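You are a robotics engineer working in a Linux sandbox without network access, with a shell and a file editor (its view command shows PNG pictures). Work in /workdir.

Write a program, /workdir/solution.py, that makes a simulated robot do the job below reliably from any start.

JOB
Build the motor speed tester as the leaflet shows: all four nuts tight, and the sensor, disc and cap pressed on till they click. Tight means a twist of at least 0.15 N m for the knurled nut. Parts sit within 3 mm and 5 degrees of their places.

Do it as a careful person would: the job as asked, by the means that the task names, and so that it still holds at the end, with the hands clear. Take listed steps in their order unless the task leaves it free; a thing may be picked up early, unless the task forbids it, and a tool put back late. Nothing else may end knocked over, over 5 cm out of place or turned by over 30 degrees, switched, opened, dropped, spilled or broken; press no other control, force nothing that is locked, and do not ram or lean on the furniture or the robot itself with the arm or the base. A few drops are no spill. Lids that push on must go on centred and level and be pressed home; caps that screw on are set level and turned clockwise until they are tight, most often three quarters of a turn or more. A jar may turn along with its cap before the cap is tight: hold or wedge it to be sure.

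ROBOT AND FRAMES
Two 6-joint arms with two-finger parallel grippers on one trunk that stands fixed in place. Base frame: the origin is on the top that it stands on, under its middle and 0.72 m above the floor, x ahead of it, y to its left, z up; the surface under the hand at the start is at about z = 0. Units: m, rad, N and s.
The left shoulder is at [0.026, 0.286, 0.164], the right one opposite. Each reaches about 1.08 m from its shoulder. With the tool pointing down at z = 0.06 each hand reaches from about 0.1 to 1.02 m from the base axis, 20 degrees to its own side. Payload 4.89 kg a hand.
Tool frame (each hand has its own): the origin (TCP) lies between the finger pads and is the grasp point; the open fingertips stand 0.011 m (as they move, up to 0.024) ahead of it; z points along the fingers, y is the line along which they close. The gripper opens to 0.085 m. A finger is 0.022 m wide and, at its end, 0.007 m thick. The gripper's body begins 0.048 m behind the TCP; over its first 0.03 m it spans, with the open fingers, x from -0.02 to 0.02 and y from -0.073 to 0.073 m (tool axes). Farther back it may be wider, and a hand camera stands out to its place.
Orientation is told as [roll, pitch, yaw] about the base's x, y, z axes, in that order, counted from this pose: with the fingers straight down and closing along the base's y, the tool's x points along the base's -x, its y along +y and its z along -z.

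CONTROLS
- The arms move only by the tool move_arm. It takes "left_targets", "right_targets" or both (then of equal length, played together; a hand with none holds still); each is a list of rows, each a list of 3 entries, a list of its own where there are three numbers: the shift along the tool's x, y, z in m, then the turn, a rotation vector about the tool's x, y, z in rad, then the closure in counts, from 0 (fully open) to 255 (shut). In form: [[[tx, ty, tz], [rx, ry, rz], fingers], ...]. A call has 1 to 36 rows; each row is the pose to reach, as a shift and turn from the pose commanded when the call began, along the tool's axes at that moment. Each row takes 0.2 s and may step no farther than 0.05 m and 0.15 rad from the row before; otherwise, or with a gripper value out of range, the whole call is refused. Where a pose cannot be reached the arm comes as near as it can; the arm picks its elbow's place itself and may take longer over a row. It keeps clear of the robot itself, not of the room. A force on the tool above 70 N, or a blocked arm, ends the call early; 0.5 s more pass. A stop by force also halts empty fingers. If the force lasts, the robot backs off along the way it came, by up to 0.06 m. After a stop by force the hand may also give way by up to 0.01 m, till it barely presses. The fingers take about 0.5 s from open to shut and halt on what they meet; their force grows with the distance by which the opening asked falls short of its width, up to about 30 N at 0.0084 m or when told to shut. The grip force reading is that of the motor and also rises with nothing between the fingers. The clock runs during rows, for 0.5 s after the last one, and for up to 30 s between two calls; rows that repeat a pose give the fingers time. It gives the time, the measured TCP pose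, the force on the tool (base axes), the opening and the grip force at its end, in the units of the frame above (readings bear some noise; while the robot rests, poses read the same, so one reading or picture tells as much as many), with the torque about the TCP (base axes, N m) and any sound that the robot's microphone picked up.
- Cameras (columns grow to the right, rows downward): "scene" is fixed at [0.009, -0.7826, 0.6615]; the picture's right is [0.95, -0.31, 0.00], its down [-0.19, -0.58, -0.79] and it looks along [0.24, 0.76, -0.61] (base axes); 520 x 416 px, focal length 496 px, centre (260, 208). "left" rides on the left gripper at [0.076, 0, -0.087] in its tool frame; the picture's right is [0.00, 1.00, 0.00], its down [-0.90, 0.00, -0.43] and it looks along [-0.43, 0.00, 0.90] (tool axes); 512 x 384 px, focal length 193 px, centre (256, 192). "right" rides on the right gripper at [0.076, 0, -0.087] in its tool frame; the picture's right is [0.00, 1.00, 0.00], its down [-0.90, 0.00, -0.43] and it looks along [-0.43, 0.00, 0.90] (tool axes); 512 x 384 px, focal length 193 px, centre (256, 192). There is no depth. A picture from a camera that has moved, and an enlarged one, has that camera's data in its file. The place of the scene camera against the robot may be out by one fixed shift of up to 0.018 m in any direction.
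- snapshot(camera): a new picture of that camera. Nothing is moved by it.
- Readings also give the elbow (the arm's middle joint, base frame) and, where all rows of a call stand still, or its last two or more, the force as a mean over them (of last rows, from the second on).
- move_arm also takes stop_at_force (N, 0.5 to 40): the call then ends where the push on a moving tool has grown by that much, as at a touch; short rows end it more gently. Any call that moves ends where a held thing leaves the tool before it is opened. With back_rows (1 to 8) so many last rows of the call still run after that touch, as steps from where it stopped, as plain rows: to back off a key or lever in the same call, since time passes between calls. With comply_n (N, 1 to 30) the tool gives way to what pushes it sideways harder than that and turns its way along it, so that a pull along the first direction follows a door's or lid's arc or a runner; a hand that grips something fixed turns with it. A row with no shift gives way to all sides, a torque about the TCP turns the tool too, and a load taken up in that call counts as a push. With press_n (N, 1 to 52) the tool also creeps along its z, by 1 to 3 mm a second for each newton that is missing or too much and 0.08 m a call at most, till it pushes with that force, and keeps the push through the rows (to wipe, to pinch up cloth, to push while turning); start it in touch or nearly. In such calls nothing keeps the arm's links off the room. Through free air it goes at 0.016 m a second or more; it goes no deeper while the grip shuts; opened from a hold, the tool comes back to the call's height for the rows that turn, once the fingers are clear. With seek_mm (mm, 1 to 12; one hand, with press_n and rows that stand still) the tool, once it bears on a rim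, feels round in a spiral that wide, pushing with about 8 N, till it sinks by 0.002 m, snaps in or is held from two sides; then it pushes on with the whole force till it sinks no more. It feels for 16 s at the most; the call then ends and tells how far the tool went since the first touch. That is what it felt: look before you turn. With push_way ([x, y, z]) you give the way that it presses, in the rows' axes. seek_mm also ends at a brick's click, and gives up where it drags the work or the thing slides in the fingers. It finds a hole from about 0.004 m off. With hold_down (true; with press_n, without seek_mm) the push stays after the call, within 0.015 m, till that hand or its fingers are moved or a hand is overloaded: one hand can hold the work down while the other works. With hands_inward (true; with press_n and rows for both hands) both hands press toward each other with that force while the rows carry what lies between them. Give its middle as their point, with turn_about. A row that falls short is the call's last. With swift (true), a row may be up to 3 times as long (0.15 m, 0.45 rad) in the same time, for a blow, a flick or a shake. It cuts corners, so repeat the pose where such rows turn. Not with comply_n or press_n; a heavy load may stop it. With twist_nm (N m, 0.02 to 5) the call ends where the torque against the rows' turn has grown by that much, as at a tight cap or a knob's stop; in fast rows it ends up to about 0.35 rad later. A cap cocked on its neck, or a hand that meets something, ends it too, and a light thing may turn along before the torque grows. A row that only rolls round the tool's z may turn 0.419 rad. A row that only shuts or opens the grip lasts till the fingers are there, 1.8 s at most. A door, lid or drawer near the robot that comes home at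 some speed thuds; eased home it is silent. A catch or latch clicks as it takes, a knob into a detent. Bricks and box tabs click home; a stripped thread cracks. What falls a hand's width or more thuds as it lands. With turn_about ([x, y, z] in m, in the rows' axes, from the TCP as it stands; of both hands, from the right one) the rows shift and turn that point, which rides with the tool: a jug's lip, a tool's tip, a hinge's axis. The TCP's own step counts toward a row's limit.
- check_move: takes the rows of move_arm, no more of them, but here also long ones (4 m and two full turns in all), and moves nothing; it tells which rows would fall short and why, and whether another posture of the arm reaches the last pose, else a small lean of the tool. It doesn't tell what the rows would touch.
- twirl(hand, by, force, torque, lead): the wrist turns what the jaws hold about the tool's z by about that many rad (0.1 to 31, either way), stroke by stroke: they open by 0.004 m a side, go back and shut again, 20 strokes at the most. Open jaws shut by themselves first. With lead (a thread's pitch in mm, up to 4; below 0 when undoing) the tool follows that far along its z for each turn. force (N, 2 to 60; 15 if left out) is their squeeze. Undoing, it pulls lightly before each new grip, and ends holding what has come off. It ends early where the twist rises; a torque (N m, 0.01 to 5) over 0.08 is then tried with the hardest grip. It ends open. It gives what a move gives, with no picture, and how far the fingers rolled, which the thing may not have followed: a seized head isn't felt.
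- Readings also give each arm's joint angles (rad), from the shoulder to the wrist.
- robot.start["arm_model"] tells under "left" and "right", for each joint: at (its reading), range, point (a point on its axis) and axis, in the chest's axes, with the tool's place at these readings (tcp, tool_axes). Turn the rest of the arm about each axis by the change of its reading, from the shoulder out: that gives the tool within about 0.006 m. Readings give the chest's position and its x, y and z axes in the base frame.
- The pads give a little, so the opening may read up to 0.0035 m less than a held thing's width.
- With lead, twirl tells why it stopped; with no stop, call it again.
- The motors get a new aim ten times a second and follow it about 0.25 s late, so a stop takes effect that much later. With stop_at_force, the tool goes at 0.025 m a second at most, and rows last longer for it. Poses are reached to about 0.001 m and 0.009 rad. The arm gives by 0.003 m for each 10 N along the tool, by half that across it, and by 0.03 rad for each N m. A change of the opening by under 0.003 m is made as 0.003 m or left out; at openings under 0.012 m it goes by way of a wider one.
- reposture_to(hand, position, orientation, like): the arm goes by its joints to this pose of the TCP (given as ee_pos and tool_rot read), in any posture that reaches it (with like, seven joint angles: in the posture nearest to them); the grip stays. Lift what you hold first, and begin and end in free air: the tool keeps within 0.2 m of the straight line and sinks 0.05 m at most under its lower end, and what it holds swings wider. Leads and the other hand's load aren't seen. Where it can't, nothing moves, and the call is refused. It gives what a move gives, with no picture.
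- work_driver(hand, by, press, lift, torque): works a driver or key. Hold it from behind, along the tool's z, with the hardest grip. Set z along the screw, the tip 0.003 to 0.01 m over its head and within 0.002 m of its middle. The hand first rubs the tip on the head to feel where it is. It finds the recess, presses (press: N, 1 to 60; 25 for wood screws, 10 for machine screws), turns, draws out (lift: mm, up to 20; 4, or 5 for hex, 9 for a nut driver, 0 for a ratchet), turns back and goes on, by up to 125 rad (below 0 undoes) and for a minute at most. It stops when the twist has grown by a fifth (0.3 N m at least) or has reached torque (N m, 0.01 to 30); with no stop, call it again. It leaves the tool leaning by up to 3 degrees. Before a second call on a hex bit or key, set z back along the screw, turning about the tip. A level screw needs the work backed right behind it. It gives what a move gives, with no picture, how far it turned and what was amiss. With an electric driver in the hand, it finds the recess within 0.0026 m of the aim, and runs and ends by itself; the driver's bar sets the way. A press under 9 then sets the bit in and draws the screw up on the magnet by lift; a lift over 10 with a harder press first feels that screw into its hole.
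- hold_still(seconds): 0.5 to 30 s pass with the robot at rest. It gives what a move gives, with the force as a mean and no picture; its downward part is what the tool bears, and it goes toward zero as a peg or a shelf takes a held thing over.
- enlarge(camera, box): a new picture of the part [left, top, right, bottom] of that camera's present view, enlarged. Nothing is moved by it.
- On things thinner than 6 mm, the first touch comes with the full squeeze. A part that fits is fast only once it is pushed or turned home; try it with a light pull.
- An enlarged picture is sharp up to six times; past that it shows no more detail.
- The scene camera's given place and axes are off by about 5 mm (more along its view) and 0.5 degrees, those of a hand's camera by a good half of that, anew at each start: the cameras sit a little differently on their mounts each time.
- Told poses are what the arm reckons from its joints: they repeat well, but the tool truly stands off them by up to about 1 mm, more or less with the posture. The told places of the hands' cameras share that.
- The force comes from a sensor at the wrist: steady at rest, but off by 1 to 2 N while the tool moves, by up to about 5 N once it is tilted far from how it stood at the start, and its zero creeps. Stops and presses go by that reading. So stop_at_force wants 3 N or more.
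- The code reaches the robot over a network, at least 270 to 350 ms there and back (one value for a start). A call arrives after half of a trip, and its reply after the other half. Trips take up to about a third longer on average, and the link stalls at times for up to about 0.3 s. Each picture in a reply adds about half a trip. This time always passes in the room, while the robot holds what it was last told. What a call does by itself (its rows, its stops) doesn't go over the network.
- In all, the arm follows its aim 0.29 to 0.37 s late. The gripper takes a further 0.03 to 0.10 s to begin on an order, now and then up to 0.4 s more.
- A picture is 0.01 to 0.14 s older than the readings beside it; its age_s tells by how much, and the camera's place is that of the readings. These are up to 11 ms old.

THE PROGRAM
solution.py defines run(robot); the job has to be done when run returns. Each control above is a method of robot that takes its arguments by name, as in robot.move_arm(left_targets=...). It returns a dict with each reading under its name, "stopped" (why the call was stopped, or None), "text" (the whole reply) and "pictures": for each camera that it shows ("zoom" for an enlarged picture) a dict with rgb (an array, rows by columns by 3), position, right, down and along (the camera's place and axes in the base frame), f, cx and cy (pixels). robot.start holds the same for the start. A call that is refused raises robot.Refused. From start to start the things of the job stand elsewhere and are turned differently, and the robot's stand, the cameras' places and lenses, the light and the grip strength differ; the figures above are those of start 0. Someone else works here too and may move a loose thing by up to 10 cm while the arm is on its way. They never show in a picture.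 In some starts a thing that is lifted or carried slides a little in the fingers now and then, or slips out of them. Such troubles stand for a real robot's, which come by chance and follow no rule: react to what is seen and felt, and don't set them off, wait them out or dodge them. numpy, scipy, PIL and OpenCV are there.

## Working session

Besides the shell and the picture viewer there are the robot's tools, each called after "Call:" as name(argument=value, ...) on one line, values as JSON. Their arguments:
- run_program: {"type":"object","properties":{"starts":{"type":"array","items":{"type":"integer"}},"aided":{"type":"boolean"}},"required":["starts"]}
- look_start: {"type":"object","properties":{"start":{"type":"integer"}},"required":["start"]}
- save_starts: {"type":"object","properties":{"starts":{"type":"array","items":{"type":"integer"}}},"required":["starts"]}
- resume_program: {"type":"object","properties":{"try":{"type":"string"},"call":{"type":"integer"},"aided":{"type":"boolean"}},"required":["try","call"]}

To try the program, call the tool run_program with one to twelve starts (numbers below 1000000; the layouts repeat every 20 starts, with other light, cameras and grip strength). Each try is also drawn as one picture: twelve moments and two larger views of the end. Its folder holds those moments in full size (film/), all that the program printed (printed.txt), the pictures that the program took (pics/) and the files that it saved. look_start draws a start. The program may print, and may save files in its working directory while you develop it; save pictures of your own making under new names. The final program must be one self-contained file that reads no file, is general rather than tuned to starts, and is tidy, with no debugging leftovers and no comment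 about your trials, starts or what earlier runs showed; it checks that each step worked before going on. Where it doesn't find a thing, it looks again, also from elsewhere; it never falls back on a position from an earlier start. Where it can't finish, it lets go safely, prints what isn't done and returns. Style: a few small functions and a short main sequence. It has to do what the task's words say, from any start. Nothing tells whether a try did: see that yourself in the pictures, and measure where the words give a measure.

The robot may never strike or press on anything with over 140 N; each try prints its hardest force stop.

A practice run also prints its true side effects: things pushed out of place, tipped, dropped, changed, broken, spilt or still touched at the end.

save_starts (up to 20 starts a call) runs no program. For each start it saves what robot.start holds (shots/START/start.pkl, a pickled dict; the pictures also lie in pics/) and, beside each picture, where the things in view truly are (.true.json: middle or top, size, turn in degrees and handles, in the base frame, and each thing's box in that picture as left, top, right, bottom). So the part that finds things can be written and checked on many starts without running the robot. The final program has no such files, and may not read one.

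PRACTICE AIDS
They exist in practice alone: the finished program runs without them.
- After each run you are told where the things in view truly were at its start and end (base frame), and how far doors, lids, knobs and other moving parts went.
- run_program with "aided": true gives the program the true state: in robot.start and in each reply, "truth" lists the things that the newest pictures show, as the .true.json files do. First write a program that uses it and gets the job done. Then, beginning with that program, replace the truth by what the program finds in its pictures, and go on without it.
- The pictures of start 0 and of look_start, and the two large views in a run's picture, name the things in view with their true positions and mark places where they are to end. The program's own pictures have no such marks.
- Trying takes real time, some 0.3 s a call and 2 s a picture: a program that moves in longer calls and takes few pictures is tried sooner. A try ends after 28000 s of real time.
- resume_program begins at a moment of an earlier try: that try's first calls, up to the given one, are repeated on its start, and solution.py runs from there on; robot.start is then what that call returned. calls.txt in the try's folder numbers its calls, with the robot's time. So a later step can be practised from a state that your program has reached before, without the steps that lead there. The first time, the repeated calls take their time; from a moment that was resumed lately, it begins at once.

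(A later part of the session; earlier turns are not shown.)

```bash
cd /workdir && cat src/c_vision.py
```

```text
# ---------------------------------------------------------------- pictures

MOUNT_SPREAD = np.array([0.003, 0.003, 0.006, 0.005, 0.005, 0.005])


class View:
    """A picture and its camera. The mount is the camera's error, shared by all its pictures."""

    def __init__(self, picture, mount, cover=()):
        self.told = np.eye(4)
        self.told[:3] = np.transpose([picture[k] for k in ("right", "down", "along", "position")])
        self.mount, self.focal, self.middle = mount, picture["f"], (picture["cx"], picture["cy"])
        self.cover = cover
        self.colour = cv2.GaussianBlur(np.float32(picture["rgb"]), (0, 0), 0.8)
        tone = np.log(self.colour + 20)
        self.tone = 2 * tone - tone.mean(2, keepdims=True)
        self.field = edge_field(self.tone)
        self.clear = np.pad(np.ones(np.subtract(tone.shape[:2], 6), np.float32), 3)

    def mask(self, things):
        """Leave the part of the picture that these things cover out of account."""
        for thing in things:
            for block in thing.shape.blocks:
                points = moved(thing.pose, block)
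                if self.depth(points).min() > 0.005:
                    cv2.fillConvexPoly(self.clear, cv2.convexHull(np.int32(self.pixels(points))), 0)

    @property
    def camera(self):
        return self.told @ nudge(self.mount)

    def depth(self, points):
        return moved(inv(self.camera), points)[..., 2]

    def pixels(self, points):
        seen = moved(inv(self.camera), points)
        return seen[..., :2] / np.maximum(seen[..., 2:], 1e-3) * self.focal + self.middle

    def normals(self, points, ways):
        """Where edges lie in the picture, and the directions across them."""
        at = self.pixels(points)
        along = self.pixels(points + 1e-4 * ways) - at
        return at, along[..., ::-1] * [1, -1] / (np.linalg.norm(along, axis=-1, keepdims=True) + 1e-9)

    def visible(self, thing, others=()):
        points, eye = moved(thing.pose, thing.shape.edges), self.camera[:3, 3]
        seen = lookup(self.clear, self.pixels(points)[None])[0] > 0.99
        for other in (*self.cover, *others):
            seen &= ~other.hides(points, eye)
        return seen & ~thing.hides(points + thing.shape.smooth * (points - eye), eye)


def lookup(image, pixels, way=cv2.INTER_LINEAR):
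    return cv2.remap(image, np.float32(np.clip(pixels - 0.5, -9, 9999)), None, way)


def edge_field(tone):
    """Each pixel's edge as a vector at twice its normal's angle, of length 0 to 1."""
    gx, gy = cv2.Sobel(tone, -1, 1, 0) / 8, cv2.Sobel(tone, -1, 0, 1) / 8
    field = np.dstack([(gx * gx - gy * gy).sum(2), 2 * (gx * gy).sum(2)])
    return field / (np.linalg.norm(field, axis=2, keepdims=True) + 0.0025)


def doubled(normals):
    x, y = normals[..., 0], normals[..., 1]
    return np.stack([x * x - y * y, 2 * x * y], -1)


def tinted(colour, hue):
    """How well colours match a strong hue (in degrees), from 0 to 1. Glare may be any hue."""
    hsv = cv2.cvtColor(np.float32(colour) / 255, cv2.COLOR_RGB2HSV)
    match = (np.clip(2 - abs(wrap(hsv[..., 0] - hue, 360)) / 16, 0, 1)
             * np.clip(hsv[..., 1] * 6 - 1.5, 0, 1))
    return np.maximum(match, 0.4 * (colour[..., 1] > 0.9 * np.percentile(colour[..., 1], 99.9)))


# ---------------------------------------------------------------- finding things on the table

CELL = 0.002


class Survey:
    """Pictures of the table, laid out flat at any height and searched for outlines."""

    def __init__(self, views, middle, ahead=0.7, aside=0.6):
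        self.views, self.layers = views, {}
        self.grid = np.dstack(np.meshgrid(np.arange(-0.04, ahead, CELL),
                                          middle + np.arange(-aside, aside, CELL)))

    def flatten(self, z, picture_of, sharpness):
        """A mean of what the views show at height z, in which steep views weigh more; and where any does."""
        points = np.dstack([self.grid, np.full(self.grid.shape[:2], z)])
        layer, total = 0, 0
        for view in self.views:
            at = view.pixels(points)
            steep = (view.camera[2, 3] - z) / np.linalg.norm(points - view.camera[:3, 3], axis=2)
            weight = np.float32(cv2.erode(lookup(view.clear, at), np.ones((5, 5))) * steep ** sharpness)
            layer, total = layer + np.atleast_3d(picture_of(view, at)) * weight[..., None], total + weight
        return layer / (total[..., None] + 1e-6), total > 0.01

    def edges(self, z):
        if z not in self.layers:
            self.layers[z] = self.flatten(z, lambda view, at: edge_field(lookup(view.tone, at)), 8)
        return self.layers[z]

    def tint(self, hue, z):
        def blots(view, at):
            return cv2.dilate(cv2.blur(tinted(lookup(view.colour, at), hue), (3, 3)), np.ones((9, 9)))

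        return self.flatten(z, blots, 2)[0][..., 0]

    def match(self, shape, z, yaw):
        """How well the shape's outline fits at each place, turned so and standing at height z."""
        points = moved(pose(z=z, yaw=yaw), shape.edges)
        across = doubled(moved(pose(yaw=yaw + PI / 2), shape.ways))
        margin = int(shape.radius / CELL) + 2
        rows, columns = self.grid.shape[:2]
        total = np.zeros((rows, columns), np.float32)
        for level in np.unique(points[:, 2].round(3)):
            field = np.pad(self.edges(level)[0].transpose(2, 0, 1), [(0, 0)] + [(margin, margin)] * 2)
            chosen = points[:, 2].round(3) == level
            cells = np.int32((points[chosen, :2] / CELL).round()) + margin
            for (i, j), weights in zip(cells, across[chosen] / len(points)):
                for plane, weight in zip(field, weights):
                    total = cv2.scaleAdd(plane[j:j + rows, i:i + columns], weight, total)
        return total

    def candidates(self, shape, count, heights=(0.0,)):
        """The likeliest places of a shape, best first."""
        turns = max(1, int(min(shape.period, PI) * shape.radius / 0.004))
        trials = list(product(heights, np.arange(turns) * min(shape.period, PI) / turns))
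        best, index = np.full(self.grid.shape[:2], -1, np.float32), 0
        for k, trial in enumerate(trials):
            score = self.match(shape, *trial)
            best, index = np.maximum(best, score), np.where(score > best, k, index)
        if shape.tint:
            best *= np.minimum(1, 0.25 + self.tint(*shape.tint))
        best *= np.clip(2 - abs(self.grid[..., 1] - self.grid[..., 1].mean()) / 0.32, 0.7, 1)
        found = []
        for _ in range(count):
            j, i = np.unravel_index(best.argmax(), best.shape)
            found.append(Thing(shape, pose(*self.grid[j, i], *trials[index[j, i]]), best[j, i]))
            cv2.circle(best, (i, j), int(max(0.012, 0.6 * shape.radius) / CELL), -1, -1)
        return found

    def room(self, points):
        """How far each of these points lies from anything that shows on the table."""
        edges, seen = self.edges(0.0)
        bare = seen & (np.linalg.norm(cv2.blur(edges, (2, 2)), axis=2) < 0.4)
        room = CELL * cv2.distanceTransform(np.uint8(bare), cv2.DIST_L2, 3)
        return lookup(room, (points[None, :, :2] - self.grid[0, 0]) / CELL + 0.5)[0]


# ---------------------------------------------------------------- measuring things

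def rate(poses, points, ways, view, blur):
    """For each pose, the sum of the edges met by an outline, and how many of its points show."""
    field = cv2.GaussianBlur(view.field, (0, 0), blur)
    turns = poses[:, :3, :3].transpose(0, 2, 1)
    at, across = view.normals(points @ turns + poses[:, None, :3, 3], ways @ turns)
    clear = lookup(view.clear, at)
    return ((lookup(field, at) * doubled(across)).sum(2) * clear).sum(1), clear.sum(1)


def search(thing, views, spread, others=()):
    """Move a thing to the best of many poses round it; spread bounds each of the six ways."""
    dice = np.random.default_rng(0)
    best = thing.pose
    for scale in 1.0, 0.4, 0.15:
        steps = dice.uniform(-scale, scale, (1500, 6)) * spread
        poses = np.tile(np.eye(4), (len(steps), 1, 1))
        poses[:, :3, :3], poses[:, :3, 3] = Rotation.from_rotvec(steps[:, 3:]).as_matrix(), steps[:, :3]
        poses, total = best @ thing.pivot @ poses @ inv(thing.pivot), 0
        for view in views:
            seen = view.visible(thing, others)
            if seen.any():
                blur = 0.7 + 0.1 * scale * max(spread[:3]) * view.focal / view.depth(best[:3, 3])
                total = total + rate(poses, thing.shape.edges[seen], thing.shape.ways[seen], view, blur)[0]
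        best = poses[np.argmax(total)]
    thing.pose = best


def nearest_edges(view, points, ways, reach):
    """The picture's edge next to each point: its place, its normal and whether there is one."""
    at, across = view.normals(points, ways)
    offsets = np.arange(-reach - 1.25, reach + 1.3, 0.25)
    colours = lookup(view.colour, at[:, None] + offsets[:, None] * across[:, None], cv2.INTER_CUBIC)
    change = colours[:, 8:] - colours[:, :-8]
    slope = np.linalg.norm(2 * change - change.mean(2, keepdims=True), axis=2)
    slope /= colours.mean((1, 2))[:, None] + 20
    before, here, after, offsets = slope[:, :-2], slope[:, 1:-1], slope[:, 2:], offsets[5:-5]
    merit = ((here >= before) & (here > after)) * here * np.exp(-(offsets / reach) ** 2)
    pick = np.arange(len(at)), merit.argmax(1)
    shift = offsets[pick[1]] + 0.125 * (after - before)[pick] / (2 * here - before - after + 1e-9)[pick]
    return at + np.clip(shift, -reach, reach)[:, None] * across, across, merit[pick] > 0.05


def solve(misfit, values, prior, sigma):
    """One round of least squares that heeds the prior and pays little heed to stray edges."""
    free = np.flatnonzero(sigma)
    misses, ways = misfit(values), np.eye(len(values))[free]
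    slopes = np.transpose([(misfit(values + 1e-5 * way) - misses) / 1e-5 for way in ways])
    stiffness, step = np.take(sigma, free) ** -2.0, np.zeros(len(free))
    for _ in range(12):
        weighed = slopes.T / (0.1 + (misses + slopes @ step) ** 2)
        step = -np.linalg.solve(weighed @ slopes + np.diag(stiffness),
                                weighed @ misses + stiffness * (values - prior)[free])
    return values + step @ ways


def snap(thing, views, spread, others):
    """Fit a thing to the edges in the pictures, and score it by the share of its outline found."""
    start, step = thing.pose @ thing.pivot, np.zeros(6)

    def misfit(step):
        thing.pose = start @ nudge(step) @ inv(thing.pivot)
        return np.concatenate([((view.pixels(moved(thing.pose, points)) - at) * across).sum(1) / reach
                               for view, points, at, across, reach in pairs] + [[]])

    for leeway in np.geomspace(0.0015, 0.0003, 7):
        pairs, shown = [], 0
        for view in views:
            seen = view.visible(thing, others)
            if seen.any():
                points, ways = thing.shape.edges[seen], thing.shape.ways[seen] @ thing.pose[:3, :3].T
                reach = 1 + leeway * view.focal / view.depth(moved(thing.pose, points.mean(0)))
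                at, across, found = nearest_edges(view, moved(thing.pose, points), ways, reach)
                pairs.append((view, points[found], at[found], across[found], reach))
                shown += seen.sum()
        step = solve(misfit, step, 0, spread)
        misses = misfit(step)
    thing.score = (abs(misses) < 0.5).sum() / max(shown, 0.25 * len(thing.shape.edges))


def measure(thing, views, spread=None, others=()):
    """A copy of the thing, where the pictures show it."""
    thing, spread = replace(thing), spread or thing.shape.play
    search(thing, views, spread, others)
    snap(thing, views, spread, others)
    return thing


def calibrate(thing, views):
    """Fit the camera's mount, and the thing's place, so that all pictures of the thing agree."""
    mount, start, edges = views[0].mount, thing.pose, thing.shape.edges
    copies = [measure(thing, [view], (0.01, 0.01, 0.012, 0.01, 0.01, 0.06)) for view in views]
    best = max(copy.score for copy in copies)
    wanted = [(view, view.pixels(moved(copy.pose, edges)))
              for view, copy in zip(views, copies) if copy.score > 0.6 * best]

    def misfit(values):
        mount[:], thing.pose = values[:6], start @ nudge(values[6:])
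        return np.concatenate([(view.pixels(moved(thing.pose, edges)) - at).ravel() / view.focal * 100
                               for view, at in wanted])

    values = np.r_[mount, np.zeros(6)]
    for _ in range(4):
        values = solve(misfit, values, 0, np.r_[MOUNT_SPREAD, 0.02, 0.02, 0, 0, 0, 0.2])
    misfit(values)


def key_merits(thing, views):
    """The turns of a thing that its outline leaves open, and how well its key fits in each."""
    turns = np.arange(0, 2 * PI - 0.01, thing.shape.period)
    poses = np.array([thing.pose @ pose(yaw=turn) for turn in turns])
    merits = sum(rate(poses, *thing.shape.key, view, 0.0002 * view.focal / view.depth(poses[0, :3, 3]))[0]
                 for view in views)
    return poses, merits / len(thing.shape.key[0])


def find_mat(view):
    """The y of the middle of the blue mat."""
    x, y = np.meshgrid(np.arange(0.05, 0.7, 0.01), np.arange(-1.2, 1.2, 0.01), indexing="ij")
    points = np.dstack([x, y, 0 * x])
    red, green, blue = lookup(view.colour, view.pixels(points)).transpose(2, 0, 1)
    blueness = (blue - np.maximum(red, 0.7 * green)) / (blue + red + 10)
    mat = (blueness > 0.72 * np.percentile(blueness, 97)) & (blue < 200)
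    cover = np.convolve(mat.sum(0), np.ones(54), "same")
    return y[0, cover >= 0.97 * cover.max()].mean()


def find_leaflets(views, middle):
    """The leaflets that stand behind and beside the mat."""
    places = np.array(list(product(np.arange(0.35, 0.65, 0.005), middle + np.arange(-0.8, 0.8, 0.01))))
    poses = np.tile(np.eye(4), (len(places), 1, 1))
    poses[:, :2, 3] = places
    met, shown = np.sum([rate(poses, LEAFLET.edges[::3], LEAFLET.ways[::3], view, 1.5)
                         for view in views], axis=0)
    merit, found = met / (shown + 10), []
    while merit.max() > 0:
        best = merit.argmax()
        merit[abs(places[:, 1] - places[best, 1]) < 0.45] = 0
        found.append(measure(Thing(LEAFLET, poses[best]), views, (0.02, 0.03, 0, 0, 0, 0.07)))
    return found
```

```bash
cd /workdir && cat src/d_arm.py
```

```text
# ---------------------------------------------------------------- the arm

FULL_OPENING = 0.085
TO_TOOL = np.array([-1, 1, -1, -1, 1, -1])
JITTER = np.diag([0.0003] * 3 + [0.003] * 3) ** 2


class Arm:
    """One arm, moved to absolute poses of its hand."""

    def __init__(self, robot, side):
        self.robot, self.side = robot, side
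        self.sign = 1 if side == "right" else -1
        self.shoulder = np.add(robot.start["chest position"],
                               robot.start["arm_model"][side]["point"][0])
        self.reply, self.sounds, self.opening = robot.start, [], FULL_OPENING
        self.aim, self.doubt = self.hand, JITTER

    def read(self, name):
        return self.reply[f"{self.side}_{name}"]

    @property
    def hand(self):
        return pose(*self.read("ee_pos"), *self.read("tool_rot")[::-1])

    def posture(self, H):
        """The arm's heading, its wrist's roll and its upper arm's lean; None out of reach."""
        wrist = moved(H, [0, 0, 0.242]) - self.shoulder
        if np.hypot(*wrist[:2]) < 0.15:
            return None
        heading = (np.arctan2(wrist[1], wrist[0])
                   - self.sign * np.arcsin(0.134 / np.hypot(*wrist[:2])))
        across = np.array([-np.sin(heading), np.cos(heading), 0])
        ahead = np.cross(across, H[:3, 2])
        ahead /= np.linalg.norm(ahead)
        roll = np.arctan2(-ahead @ H[:3, 1], ahead @ H[:3, 0])
        fold = wrist - 0.1 * ahead - 0.134 * self.sign * across
        span = np.linalg.norm(fold)
        if not 0.15 < span < 0.8:
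            return None
        lean = (np.arctan2(fold @ np.cross(across, [0, 0, 1]), fold[2])
                - np.arccos((0.425 ** 2 + span ** 2 - 0.392 ** 2) / (2 * 0.425 * span)))
        return heading, roll, lean

    def body(self, H):
        """The arm's foot, its shoulder, which swings low over the table, and its upper arm."""
        heading, _, lean = self.posture(H)
        joint = pose(*self.shoulder, heading)
        return [Thing(COLUMN, pose(*self.shoulder[:2])),
                Thing(HOUSING, joint @ pose(roll=-self.sign * PI / 2)),
                Thing(UPPER_ARM, joint @ pose(y=0.134 * self.sign, pitch=lean))]

    def reaches(self, H):
        """Whether the arm takes this pose without meeting a stop or itself."""
        posture = self.posture(H)
        return (posture is not None and abs(posture[1]) < 2.8
                and gap([Thing(gripper(40), H)], self.body(H)) > 0.022)

    def swings_clear(self, H, things):
        """Whether the shoulder passes all these things as the arm swings outward to H."""
        for thing in things:
            if apart(thing.pose, pose(*self.shoulder)) < 0.22 + thing.shape.radius:
                x, y, z = (moved(thing.pose, thing.shape.skin) - [*self.shoulder[:2], 0]).T
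                radius = np.maximum(np.hypot(x, y), 0.07)
                limits = self.sign * np.arctan2(y, x) - np.arccos(0.07 / radius)
                if np.any((radius < 0.215) & (z > 0.085) & (limits > self.sign * self.posture(H)[0])):
                    return False
        return True

    def route(self, A, B):
        """Poses from A to B: straight, but wide of the shoulder and of the wrist's stop."""
        def spell(H):
            x, y, z = H[:3, 3] - self.shoulder
            heading, roll, _ = self.posture(H) or (np.arctan2(y, x), 0, 0)
            yaw = heading + roll + wrap(yaw_of(H) - heading - roll)
            lean = Rotation.from_matrix((H @ pose(yaw=-yaw))[:3, :3]).as_rotvec()
            return np.r_[x, y, z, lean, yaw]

        line = np.linspace(spell(A), spell(B), 400)
        radius = np.hypot(line[:, 0], line[:, 1])
        wide = np.minimum(np.linspace(radius[0], radius[-1], 400), 0.3)
        line[:, :2] *= np.maximum(1, wide / radius)[:, None]
        steps = np.diff(line, axis=0)
        cost = np.maximum(np.linalg.norm(steps[:, :3], axis=1) / 0.044,
                          np.linalg.norm(steps[:, 3:], axis=1) / 0.13).cumsum()
        marks = np.linspace(0, cost[-1], int(cost[-1]) + 2)[1:]
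        return [pose(*self.shoulder) @ nudge(p) @ pose(yaw=p[6])
                for p in line[1 + np.searchsorted(cost, marks)]]

    def rows(self, path):
        closure = int(round(255 * (1 - self.opening / FULL_OPENING)))
        steps = [step_to(self.aim, H) * TO_TOOL for H in path]
        return {f"{self.side}_targets": [[list(s[:3]), list(s[3:]), closure] for s in steps]}

    def hear(self, reply, wanted=None):
        """Take in a reply, and reckon from it the pose that the arm now aims at."""
        self.reply = reply
        self.sounds += re.findall("heard: (.*)", reply["text"])
        if wanted is None or np.any(abs(step_to(wanted, self.hand)) > [0.003] * 3 + [0.03] * 3):
            self.aim, self.doubt = self.hand, JITTER
            return False
        back = inv(wanted) @ self.aim
        carry = np.kron(np.eye(2), back[:3, :3])
        carry[:3, 3:] = np.cross(back[:3, 3], back[:3, :3], axis=0)
        doubt = carry @ self.doubt @ carry.T + 0.01 * JITTER
        gain = doubt @ inv(doubt + JITTER)
        self.aim, self.doubt = wanted @ nudge(gain @ step_to(wanted, self.hand)), doubt - gain @ doubt
        return True

    def follow(self, path, **options):
        """Play a path; tell whether it ran to its end."""
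        while path:
            part, path = path[:30], path[30:]
            reply = self.robot.move_arm(**self.rows(part + part[-1:]), **options)
            if not self.hear(reply, None if reply["stopped"] else part[-1]):
                return False
        return True

    def press(self, force, **options):
        """Push along the fingers with this force."""
        self.hear(self.robot.move_arm(**self.rows([self.aim] * 4), press_n=force, **options))

    def straight(self, H, row=0.04, **options):
        step = step_to(self.aim, H)
        count = int(max(np.linalg.norm(step[:3]) / row, np.linalg.norm(step[3:]) / 0.135)) + 1
        path = [self.aim @ nudge(step * k / count) for k in range(1, count + 1)]
        return self.follow(path, **options)

    def set_fingers(self, opening):
        self.opening = min(opening, FULL_OPENING)
        self.follow([self.aim])

    def travel(self, H, height):
        """Go to H by way of the given height."""
        top = max(height, H[2, 3])
        corners = [self.aim, raised(self.aim, max(0, top - self.aim[2, 3])),
                   raised(H, top - H[2, 3]), H]
        path = [P for A, B in zip(corners, corners[1:]) if abs(step_to(A, B)).max() > 1e-4
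                for P in self.route(A, B)]
        if not self.follow(path):
            raise Failed(f"the arm did not get there: {self.reply['stopped']}")

    def stand_aside(self):
        """Draw the hand in and swing it out to the arm's own side."""
        x, y = self.aim[:2, 3] - self.shoulder[:2]
        self.travel(pose(*self.shoulder[:2] + 0.42 * np.array([x, y]) / np.hypot(x, y), 0.35), 0.35)
        self.travel(pose(*self.shoulder[:2], 0.35, -1.4 * self.sign) @ pose(0.485 - 0.065 * self.sign), 0.35)
```

```bash
cd /workdir && cat src/e_bench.py
```

```text
# ---------------------------------------------------------------- the bench

CAMERA = pose(-0.076, 0, 0.087)
TURNS = np.arange(24) * PI / 12
SAFE_Z = 0.145
STATIONS = (0.24, -0.29), (0.46, -0.29), (0.46, 0), (0.24, 0), (0.46, 0.29), (0.24, 0.29)
PARTS = {BOARD: 1, PLATE: 1, NUT: 4, MOTOR: 1, SENSOR: 1, DISC: 1, CAP: 1}
SEEN = 0.4


class Bench:
    """The working arm, its camera, and all that is known to stand on the table."""

    def __init__(self, robot):
        self.robot, self.mount = robot, np.zeros(6)
        self.middle = find_mat(View(robot.start["pictures"]["scene"], np.zeros(6)))
        sides = ("left", "right") if self.middle > 0 else ("right", "left")
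        self.arm, self.idle = (Arm(robot, side) for side in sides)
        self.lens = View(robot.start["pictures"][self.arm.side], self.mount)
        self.lens.told = inv(self.arm.hand) @ self.lens.told
        self.scenery, self.loose, self.tester, self.held = [], [], [], None
        self.hazards, self.misses = [], []

    def things(self, but=None):
        return [thing for thing in self.scenery + self.loose + self.tester if thing is not but]

    def deck(self):
        """The part that tells best where the tester stands."""
        return [thing for thing in self.tester if thing.shape in (BASE, PLATE)][-1]

    def load(self, H):
        """What the hand holds, with the hand at H."""
        return [replace(self.held, pose=H @ self.held.pose)] if self.held else []

    def fingers(self, H):
        return Thing(gripper(round(1000 * max(self.arm.opening, self.arm.read("opening")))), H)

    def clearance(self, H):
        return gap([self.fingers(H)] + self.load(H), self.things())

    def allows(self, H):
        return self.arm.reaches(H) and self.arm.swings_clear(H, self.things() + self.hazards)

    def go(self, H):
        """Travel to H, high enough for the hand and its load to clear everything."""
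        hang = max([0.025] + [-moved(t.pose, t.shape.skin)[:, 2].min() for t in self.load(pose())])
        for top in np.arange(SAFE_Z, 0.3, 0.02) + hang:
            ends = [raised(P, max(0, top - P[2, 3])) for P in (self.arm.aim, H)]
            if all(self.clearance(P) > 0.015 for P in self.arm.route(*ends)):
                break
        self.arm.travel(H, top)

    def look(self, thing=None, margin=0.012):
        """A picture from the hand; enlarged on the thing, if one is given."""
        arm = self.arm
        if thing is None:
            picture = self.robot.snapshot(camera=arm.side)["pictures"][arm.side]
        else:
            points = moved(inv(arm.hand) @ thing.pose, thing.shape.edges)
            at, size = self.lens.pixels(points), np.array(self.lens.clear.shape[::-1])
            pad = margin * self.lens.focal / self.lens.depth(points).mean()
            half = np.clip(np.ptp(at, axis=0) / 2 + pad, size / 12, size / 2)
            middle = np.clip((at.min(0) + at.max(0)) / 2, half, size - half)
            box = [int(side) for side in np.r_[middle - half, middle + half]]
            picture = self.robot.enlarge(camera=arm.side, box=box)["pictures"]["zoom"]
        hand = Thing(gripper(max(0, round(1000 * arm.read("opening")) - 2)), arm.hand)
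        return View(picture, self.mount, [hand] + arm.body(arm.hand))

    def viewpoint(self, thing, roll=0.0, rise=0.0, aside=0.0):
        """A free pose of the hand, with about that roll, whose camera looks down on the thing."""
        top = moved(thing.pose, [0, 0, thing.shape.height])
        height = rise + max(0.26 - top[2], 0.14, 2 * thing.shape.radius)
        options = []
        for yaw, lean, up in product(TURNS, (0, 0.2, 0.4, 0.6), (0, 0.1)):
            H = pose(*top, yaw, lean) @ pose(-0.1 * height, aside, height + up) @ inv(CAMERA)
            if self.arm.posture(H):
                options.append((4 * lean + 30 * up + abs(self.arm.posture(H)[1] - roll), H))
        for _, H in sorted(options, key=lambda option: option[0]):
            if self.allows(H) and self.clearance(H) > 0.02:
                return H
        raise Failed(f"there is no place from which to look at the {thing.shape.name}")

    def spot(self, thing, spread=None, margin=0.012):
        """The thing where a new picture from here shows it, or None."""
        self.view = self.look(thing, margin)
        seen = measure(thing, [self.view], spread, self.things(but=thing) + self.load(self.arm.hand))
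        return seen if seen.score > SEEN else None

    def inspect(self, thing, spread=None):
        """The thing where it is seen from close above, if need be from two sides, or None."""
        for roll in 0, 1.6:
            self.go(self.viewpoint(thing, roll))
            if seen := self.spot(thing, spread, 0.03 if thing.shape.radius < 0.04 else 0.012):
                return seen

    def place_tester(self, deck):
        """Move the whole tester along with its deck."""
        shift = deck.pose @ inv(self.deck().pose)
        if abs(yaw_of(shift)) > PI / 2:
            shift = deck.pose @ pose(yaw=PI) @ inv(self.deck().pose)
        for thing in self.tester:
            thing.pose = shift @ thing.pose

    def calibrate_on(self, thing):
        views = []
        for stance in (0, 0.1, 0), (-1.6, 0, 0), (0, 0, 0.07), (0, 0, -0.07), (1.6, 0, 0):
            self.go(self.viewpoint(thing, *stance))
            views.append(self.look(thing, 0.02))
        calibrate(thing, views)

    def look_round(self):
        """Picture the table from the robot's middle outward, as far as the shoulder swings clear."""
        views = []
        for x, y in STATIONS:
            H = pose(x, self.middle - self.arm.sign * y, 0.38, 0, 0.18) @ inv(CAMERA)
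            if self.allows(H):
                self.go(H)
                views.append(self.look())
                views[-1].mask(views[-1].cover + self.load(H))
                near = Survey(views, self.arm.shoulder[1], 0.45, 0.4)
                self.hazards = [thing for shape, least in ((BASE, 0.42), (MOTOR, 0.5))
                                for thing in near.candidates(shape, 1) if thing.score > least]
        if not self.scenery:
            leaflets = find_leaflets(views, self.middle)
            self.scenery = leaflets + [Thing(WALL, leaflet.pose) for leaflet in leaflets]
        for view in views:
            view.mask([thing for thing in self.scenery if thing.shape is LEAFLET])
        return views

    def find_tester(self, views):
        survey, play = Survey(views, self.middle), (0.01, 0.01, 0.008, 0, 0, 0.06)
        if not self.tester:
            for guess in survey.candidates(BASE, 4):
                if base := self.inspect(guess, play):
                    self.tester = [Thing(BASE, pose(*base.pose[:2, 3], 0, yaw_of(base.pose)))]
                    return self.calibrate_on(self.deck())
        else:
            deck = self.deck()
            for guess in [replace(deck)] + survey.candidates(deck.shape, 3, [deck.pose[2, 3].round(3)]):
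                self.place_tester(guess)
                if seen := self.inspect(deck, play):
                    return self.place_tester(seen)
        raise Failed("the base is not to be seen")

    def take_stock(self):
        """Look round, find the tester, and list the parts that still lie loose."""
        views = self.look_round()
        self.loose = []
        self.find_tester(views)
        for view in views:
            view.mask(self.tester)
        self.survey, self.hazards = Survey(views, self.middle), []
        for shape, count in PARTS.items():
            count -= sum(thing.shape is shape for thing in self.tester + self.load(pose()))
            misses = [miss for miss in self.misses if miss.shape is shape]
            guesses = self.survey.candidates(shape, count + len(misses),
                                             (0.0, 0.012) if shape is PLATE else (0.0,))
            self.loose += [guess for guess in guesses
                           if all(apart(guess.pose, miss.pose) > 0.01 for miss in misses)][:count]
        self.loose += [Thing(POST, self.loose[0].pose @ pose(x / 1000, y / 1000, 0.008)) for x, y in PEGS
                       if sum(thing.shape is POST for thing in self.tester) < 4]

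    def find(self, shape):
        """A loose part of this shape, just seen from close by."""
        for part in [thing for thing in self.loose if thing.shape is shape]:
            if seen := self.inspect(part):
                part.pose = seen.pose
                if len(shape.key[0]):
                    poses, merits = key_merits(part, [self.view])
                    part.pose = poses[merits.argmax()]
                return part
            self.loose.remove(part)
            self.misses.append(part)
        raise Failed(f"no {shape.name} is to be seen")
```

```bash
cd /workdir && cat src/f_work.py; cat dev.py
```

```text
# ---------------------------------------------------------------- taking hold and putting down

@dataclass
class Grip:
    """The hand's pose in a part's own axes, the width between the pads and the opening before."""
    pose: np.ndarray
    width: float
    opening: float


HOLDS = {  # where the fingertips meet, and the widths at even turns round the part
    POST: ((0, 0, 0.068), [0.015] * 4),
    PLATE: ((0, 0, 0.001), [0.058] * 2),
    NUT: ((0, 0, 0.003), [0.022] * 24),
    MOTOR: ((0, -0.001, 0.091), [0.008, 0.010] * 2),
    SENSOR: ((0, 0, 0.009), [0.028, 0.022] * 2),
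    DISC: ((0, 0, 0.0055), [0.025] * 24),
    CAP: ((0, 0, 0.003), [0.026] * 24),
}


def grips(shape, lean=0.0):
    """The ways to hold a part. A leaning hand takes it with the lower corner of its pads."""
    tips, widths = HOLDS[shape]
    for (k, width), room in product(enumerate(widths), (0.014, 0.008)):
        corner = raised(pose(*tips, 2 * PI * k / len(widths), lean), 0.002 * abs(lean))
        yield Grip(corner @ pose(-0.007 * np.sign(lean), 0, tip_length(width)), width, width + room)


def strain(bench, H, opening, but=None):
    """How awkward a pose of the hand is; infinite where it can't be taken."""
    if not all(bench.allows(H @ pose(z=back)) for back in (0, 0.06, 0.12)):
        return np.inf
    hands = [Thing(gripper(round(1000 * opening)), H @ pose(z=back)) for back in (0, 0.04, 0.08)]
    room = gap(hands, bench.things(but))
    if room < 0.001 or moved(H, hands[0].shape.skin)[:, 2].min() < -0.002:
        return np.inf
    return 0.01 / room + 0.1 * bench.arm.posture(H)[1] ** 2


def clutter(view, H, opening):
    """How much there is to be seen where the fingers would come down."""
    ys = opening / 2 + np.arange(0.001, 0.017, 0.001)
    spots = np.array(list(product(np.arange(-0.013, 0.014, 0.001), np.r_[-ys, ys], [-0.02])))
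    return np.linalg.norm(lookup(view.field, view.pixels(moved(H, spots))[None]), axis=2).mean()


def ranked_grips(bench, part, lean=0.0):
    """The grips by which the part can be taken from where it lies, the easiest first."""
    options = [(strain(bench, part.pose @ grip.pose, grip.opening, part)
                + 8 * clutter(bench.view, part.pose @ grip.pose, grip.opening)
                + 0.006 / (grip.opening - grip.width), grip) for grip in grips(part.shape, lean)]
    return [grip for cost, grip in sorted(options, key=lambda option: option[0]) if cost < np.inf]


def pick(bench, part, grip):
    arm = bench.arm
    arm.opening = grip.opening
    bench.go(part.pose @ grip.pose @ pose(z=0.12))
    arm.straight(part.pose @ grip.pose @ pose(z=0.045))
    seen = bench.spot(part, (0.003, 0.003, 0, 0, 0, part.shape.play[5] / 4))
    if not seen:
        raise Failed(f"the {part.shape.name} is no longer there")
    H = seen.pose @ grip.pose
    arm.straight(H @ pose(z=0.035))
    if not arm.straight(H, stop_at_force=6) and step_to(H, arm.hand)[2] > 0.002:
        raise Failed("something is in the fingers' way")
    arm.set_fingers(0)
    if abs(arm.read("opening") - grip.width) > 0.003:
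        raise Failed(f"the fingers did not close on the {part.shape.name}")
    bench.loose.remove(part)
    x, _, z = step_to(arm.hand, H)[:3]
    bench.held = Thing(part.shape, pose(x, 0, z) @ inv(grip.pose), pivot=grip.pose)
    arm.straight(raised(H, 0.025), stop_at_force=15)
    if not arm.straight(H @ pose(z=0.08) if tilt_of(H) < 0.1 else raised(H @ pose(z=0.05), 0.025)):
        raise Failed(f"the {part.shape.name} did not come along")


def measure_held(bench):
    """See how the part sits in the fingers, and whether it has slid along them."""
    hand = bench.arm.hand
    part = bench.load(hand)[0]
    views, turn = [bench.look(part)], min(0.02, part.shape.period)
    if part.shape.radius > 0.04:
        seen = measure(part, views, (0.004, 0.003, 0.008, 0, 0.05, turn))
    else:
        seen = measure(part, views, (0.004, 0.002, 0, 0, 0, turn))
        if seen.score < SEEN or abs(step_to(part.pose @ part.pivot, seen.pose @ part.pivot)[0]) > 0.0018:
            seen = measure(part, views, (0.0001, 0.002, 0.012, 0, 0, turn))
    if seen.score < SEEN:
        raise Failed(f"the {part.shape.name} does not sit well in the fingers")
    bench.held.pose = inv(hand) @ seen.pose


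def let_go(bench):
    """Open the fingers a little and draw back; give the part as it was left."""
    arm = bench.arm
    arm.set_fingers(arm.read("opening") + 0.008)
    part, bench.held = bench.load(arm.hand)[0], None
    arm.straight(arm.aim @ pose(z=0.06))
    return part


def free_places(bench, shape, near):
    """Places within easy reach where a part would stand well clear of everything, nearest first."""
    places = np.array(list(product(np.arange(0.15, 0.56, 0.015), bench.middle + np.arange(-0.4, 0.4, 0.015))))
    room = np.minimum(bench.survey.room(places) - shape.radius, 0.035)
    easy = np.linalg.norm(places - bench.arm.shoulder[:2], axis=1) > 0.28 + shape.radius
    cost = np.linalg.norm(places - near[:2, 3], axis=1) - 20 * room
    for k in np.argsort(cost):
        if easy[k] and room[k] > 0.01:
            yield places[k]


def put_down(bench):
    """Set the held part down on a free place."""
    arm, shape = bench.arm, bench.held.shape
    for place in free_places(bench, shape, arm.aim):
        hands = [pose(*place, 0, yaw) @ inv(bench.held.pose) for yaw in TURNS[::3]]
        strains = [strain(bench, H, arm.read("opening") + 0.008) for H in hands]
        H = hands[np.argmin(strains)]
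        if min(strains) < np.inf and gap(bench.load(H), bench.things()) > 0.025:
            break
    else:
        raise Failed(f"there is no room to put the {shape.name} down")
    bench.go(raised(H, 0.04))
    arm.straight(raised(H, -0.005), stop_at_force=4)
    if arm.hand[2, 3] - H[2, 3] > 0.01:
        raise Failed(f"something lies under the {shape.name}")
    part = let_go(bench)
    bench.loose.insert(0, Thing(shape, pose(*part.pose[:2, 3], 0, yaw_of(part.pose))))


def move_aside(bench, part):
    """Take a part from an awkward place, with the hand leaning as far as it must, to an easy one."""
    for lean in 0, 0.25, -0.25, 0.45, -0.45, 0.65, -0.65, 0.85, -0.85:
        for grip in ranked_grips(bench, part, lean):
            pick(bench, part, grip)
            return put_down(bench)
    raise Failed(f"the {part.shape.name} can't be reached")


# ---------------------------------------------------------------- building

@dataclass
class Step:
    """A part, the part that takes it, its seat there, and how deep it goes in.

    Proud is how far above its seat it comes to rest before it is screwed or pressed home.
    """
    shape: Shape
    host: Shape
    seat: np.ndarray
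    ways_round: int
    depth: float
    proud: float = 0.0


STEPS = ([Step(POST, BASE, pose(x / 1000, y / 1000, 0.014), 4, 0.106) for x, y in STUDS]
         + [Step(PLATE, BASE, pose(z=0.104), 2, 0.016)]
         + [Step(NUT, BASE, pose(x / 1000, y / 1000, 0.112), 24, 0.008, 0.0045) for x, y in STUDS]
         + [Step(MOTOR, PLATE, pose(z=-0.063), 1, 0.078),
            Step(SENSOR, PLATE, pose(-0.039, 0, 0.001), 2, 0.007, 0.002),
            Step(DISC, MOTOR, pose(z=0.088), 1, 0.030, 0.002),
            Step(CAP, DISC, pose(z=0.018), 24, 0.012, 0.002)])
NEARBY = (0.004, 0.004, 0.002, 0, 0, 0.03)


def seat_of(bench, step, turn=0.0):
    host = next(thing for thing in bench.tester if thing.shape is step.host)
    return host.pose @ step.seat @ pose(yaw=turn)


def fetch(bench, step):
    """Take up the step's part so that it can go on its seat; give its turn there."""
    turns = np.arange(step.ways_round) * 2 * PI / step.ways_round
    for _ in range(2):
        part = bench.find(step.shape)
        for grip in ranked_grips(bench, part):
            strains = [strain(bench, seat_of(bench, step, turn) @ grip.pose, grip.width + 0.008)
                       for turn in turns]
            if min(strains) < np.inf:
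                pick(bench, part, grip)
                return turns[np.argmin(strains)]
        move_aside(bench, part)
    raise Failed(f"the {step.shape.name} can't be brought to its seat")


def follow_tester(bench):
    deck = bench.spot(bench.deck(), NEARBY)
    if not deck:
        raise Failed("the tester is not where it was")
    bench.place_tester(deck)


def line_up(bench, step, turn):
    """Bring the held part just over its seat, going by fresh pictures of both."""
    def over_seat(height):
        return raised(seat_of(bench, step, turn) @ inv(bench.held.pose), step.depth + height)

    H = over_seat(0.03)
    if step.shape.radius > 0.04:
        H = max((H @ pose(y=aside) for aside in (0.085, -0.085)),
                key=lambda P: bench.allows(P) * bench.clearance(P))
    bench.go(H)
    follow_tester(bench)
    measure_held(bench)
    if apart(H, over_seat(0)) > 0.01:
        bench.arm.straight(over_seat(0.03))
    bench.arm.straight(over_seat(0.005))


def lower(bench, step, turn):
    """Lower the part on to its seat, feeling for the hole wherever it catches."""
    def height():
        return (bench.load(arm.hand)[0].pose - seat_of(bench, step, turn))[2, 3]

    arm = bench.arm
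    for _ in range(4):
        arm.straight(raised(arm.aim, -height() - 0.004), stop_at_force=8)
        bench.robot.note("LEFT", step.shape.name, (1000 * step_to(seat_of(bench, step, turn), bench.load(arm.hand)[0].pose)).round(1))
        if arm.read("opening") < 0.003:
            raise Failed(f"the {step.shape.name} slipped out of the fingers")
        if height() < step.proud + 0.0025:
            return
        before = height()
        arm.press(15, seek_mm=4)
        bench.robot.note("SOUGHT", step.shape.name, (1000 * step_to(seat_of(bench, step, turn), bench.load(arm.hand)[0].pose)).round(1))
        if before - height() < 0.001:
            measure_held(bench)
    raise Failed(f"the {step.shape.name} does not go in")


def tighten(bench, step):
    arm = bench.arm
    for _ in range(5):
        arm.hear(bench.robot.twirl(hand=arm.side, by=31, torque=0.25, lead=1.0))
        bench.robot.note("TWIRLED", (1000 * step_to(seat_of(bench, step), bench.load(arm.hand)[0].pose)).round(1))
        if arm.reply["stopped"]:
            return
        arm.straight(pose(*seat_of(bench, step)[:2, 3], arm.aim[2, 3], yaw_of(arm.aim)))
    raise Failed("the nut does not come tight")


def fit(bench, step):
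    arm = bench.arm
    turn = fetch(bench, step)
    line_up(bench, step, turn)
    arm.sounds.clear()
    lower(bench, step, turn)
    if step.shape in (SENSOR, DISC, CAP):
        arm.press(35)
        bench.robot.note("PRESSED", step.shape.name, (1000 * step_to(seat_of(bench, step, turn), bench.load(arm.hand)[0].pose)).round(1), arm.sounds)
    if step.shape is NUT:
        tighten(bench, step)
    let_go(bench)
    part = Thing(step.shape, seat_of(bench, step, turn))
    bench.tester.append(part)
    bench.go(bench.viewpoint(part))
    follow_tester(bench)
    seen = bench.spot(part, (0.003, 0.003, 0, 0, 0, min(0.1, part.shape.period)))
    if seen:
        part.pose = seen.pose


def recover(bench):
    """Draw back, see how things stand, and put down what the hand still holds."""
    arm = bench.arm
    if bench.held and arm.read("opening") < 0.003 or not bench.held:
        bench.held = None
        arm.set_fingers(max(0.03, arm.read("opening") + 0.008))
    arm.straight(arm.aim @ pose(z=0.05), stop_at_force=20)
    bench.take_stock()
    if bench.held:
        put_down(bench)


def make_room(bench):
    """Clear the sweep of the arm's shoulder."""
    outmost = pose(0.24, bench.middle - bench.arm.sign * 0.35, 0.3)
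    if not bench.arm.swings_clear(outmost, bench.loose):
        move_aside(bench, bench.find(MOTOR))
        bench.take_stock()


def prepare(robot):
    bench = Bench(robot)
    bench.idle.stand_aside()
    bench.take_stock()
    make_room(bench)
    return bench


def run(robot):
    bench = prepare(robot)
    for step in STEPS[len(bench.tester) - 1:]:
        for attempt in range(2):
            try:
                if attempt:
                    recover(bench)
                fit(bench, step)
                break
            except Failed as trouble:
                print(step.shape.name, trouble)
        else:
            break


# ---------------------------------------------------------------- development only
import pickle as _pk, time as _time, traceback as _tb, sys as _sys
_R=[None]
def _fmt(x):
    if isinstance(x,Thing):
        P=x.pose; return f"<{x.shape.name} {(P[:3,3]*1000).round(1).tolist()} yaw{np.degrees(yaw_of(P)):.1f} tilt{np.degrees(tilt_of(P)):.1f} s{x.score:.2f}>"
    if isinstance(x,np.ndarray): return str(x.round(4).tolist())
    return str(x)
class _Logged:
    def __init__(s, robot):
        s._r=robot; s.start=robot.start; s.Refused=robot.Refused; s._n=0; s._f=open('log.txt','w'); s.truth=robot.start.get('truth'); s.last=None
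    def note(s,*a):
        print('##',*map(_fmt,a),file=s._f,flush=True)
    def __getattr__(s,name):
        fn=getattr(s._r,name)
        def call(**kw):
            s._n+=1
            short={k:(f'{len(v)} rows last {np.round(v[-1][0],4).tolist()} {np.round(v[-1][1],3).tolist()} {v[-1][2]}' if k.endswith('targets') else v) for k,v in kw.items()}
            st=[f.name for f in _tb.extract_stack()[:-1] if f.name not in('w','run','call','follow','<module>','<listcomp>') and 'solution' in f.filename]
            print(f'[{s._n}] {name} {short} <{"/".join(st[-3:])}> cpu={_time.process_time():.0f}',file=s._f)
            try: r=fn(**kw)
            except Exception as e:
                print('   EXC',e,file=s._f,flush=True); raise
            side=next((k[:-8] for k in kw if k.endswith('_targets')),kw.get('hand'))
            skip=('joint angles','elbow','chest')+(('left_' if side=='right' else 'right_',) if side else ())
            if name not in('snapshot','enlarge'): print('    '+' | '.join(l for l in r['text'].split('\n') if l and not any(k in l for k in skip)).replace(f'{side}_',''),file=s._f,flush=True)
            for k,p in r.get('pictures',{}).items():
                q={a:b for a,b in p.items()}; q['rgb']=cv2.imencode('.jpg',p['rgb'][...,::-1],[1,97])[1]; q['n']=s._n; q['kind']=k; q['truth']=r.get('truth'); q['hand']=s.last
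                with open('pics.pkl','ab') as f: _pk.dump(q,f)
            if 'left_ee_pos' in r: s.last={k:v for k,v in r.items() if k.startswith(('left_','right_'))}
            if r.get('truth'): s.truth=r['truth']
            return r
        return call
_vinit=View.__init__
def _vi(s,picture,mount,cover=()):
    _vinit(s,picture,mount,cover); s.n=_R[0]._n if _R[0] else 0
View.__init__=_vi
_measure=measure
def measure(thing,views,spread=None,others=()):
    r=_measure(thing,views,spread,others)
    if thing.shape is not LEAFLET:
        d=step_to(thing.pose@thing.pivot,r.pose@thing.pivot)
        _R[0].note('M',_sys._getframe(2 if _sys._getframe(1).f_code.co_name=='spot' else 1).f_code.co_name,[v.n for v in views],r,'d',(d[:3]*1000).round(1),np.degrees(d[3:]).round(1))
        with open('fits.pkl','ab') as f: _pk.dump(dict(who=_sys._getframe(1).f_code.co_name,n=[v.n for v in views],name=thing.shape.name,before=thing.pose,pose=r.pose,pivot=thing.pivot,score=r.score,mount=views[0].mount.copy(),spread=spread,others=[(o.shape.name,o.pose) for o in others]),f)
    return r
_cal=calibrate
def calibrate(thing,views):
    _cal(thing,views); _R[0].note('CAL',thing,(views[0].mount*1000).round(1))
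_km=key_merits
def key_merits(thing,views):
    r=_km(thing,views); _R[0].note('KEY',thing.shape.name,np.sort(r[1])[::-1][:3].round(2)); return r
def _finit(s,*a):
    Exception.__init__(s,*a); _R[0].note('FAILED',*a)
Failed.__init__=_finit
class _P(_pk.Pickler):
    def persistent_id(s,o):
        if isinstance(o,Shape) and o.name!='hand': return ('shape',o.name)
        if isinstance(o,_Logged): return ('robot',)
        if isinstance(o,(Bench,Arm,Thing,View)) and False: return None
        if isinstance(o,type) and o.__module__==__name__: return ('cls',o.__name__)
        if isinstance(o,Survey):
            e,seen=o.edges(0.0); return ('survey',o.grid[0,0],o.grid.shape,np.packbits(seen&(np.linalg.norm(cv2.blur(e,(2,2)),axis=2)<.4)))
class _U(_pk.Unpickler):
    def persistent_load(s,p):
        if p[0]=='shape': return next(v for v in globals().values() if isinstance(v,Shape) and v.name==p[1])
        if p[0]=='cls': return globals()[p[1]]
        if p[0]=='survey':
            o=Survey([],0); n,m,_=p[2]; o.grid=p[1]+CELL*np.dstack(np.meshgrid(np.arange(m),np.arange(n))); o.layers[0.0]=np.zeros((n,m,2),np.float32),np.unpackbits(p[3])[:n*m].reshape(n,m)>0; return o
        return _R[0] if p[0]=='robot' else None
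def _state(bench):
    import copy
    b=copy.copy(bench); b.view=None; b.arm=copy.copy(b.arm); b.idle=copy.copy(b.idle); b.arm.reply=b.idle.reply=None
    b.lens=copy.copy(b.lens); b.lens.colour=b.lens.tone=b.lens.field=None; b.lens.clear=np.uint8(b.lens.clear)
    import io,zlib
    h=io.BytesIO(); _P(h).dump(b); open(f'state_{_R[0]._n}.z','wb').write(zlib.compress(h.getvalue()))
_fit=fit
def fit(bench,step):
    _R[0].note('STEP',len(bench.tester),step.shape.name,'after call',_R[0]._n,'t',bench.arm.reply['time']); _state(bench); return _fit(bench,step)
_ts=Bench.take_stock
def _ts2(s):
    _ts(s); _R[0].note('STOCK',*[f'{t.shape.name[:5]}({t.pose[0,3]*1000:.0f},{t.pose[1,3]*1000:.0f}){t.score:.2f}' for t in s.loose if t.shape is not POST])
Bench.take_stock=_ts2
_RESUME=None
_prep=prepare
def prepare(robot):
    if _RESUME is None: return _prep(robot)
    import io,zlib,base64
    b=_U(io.BytesIO(zlib.decompress(base64.b64decode(_RESUME[1])))).load(); robot._n=_RESUME[0]
    b.arm.reply=b.idle.reply=robot.start; robot.last={k:v for k,v in robot.start.items() if k.startswith(('left_','right_'))}
    return b
_run=run
def run(robot):
    _R[0]=_Logged(robot); _run(_R[0])
```

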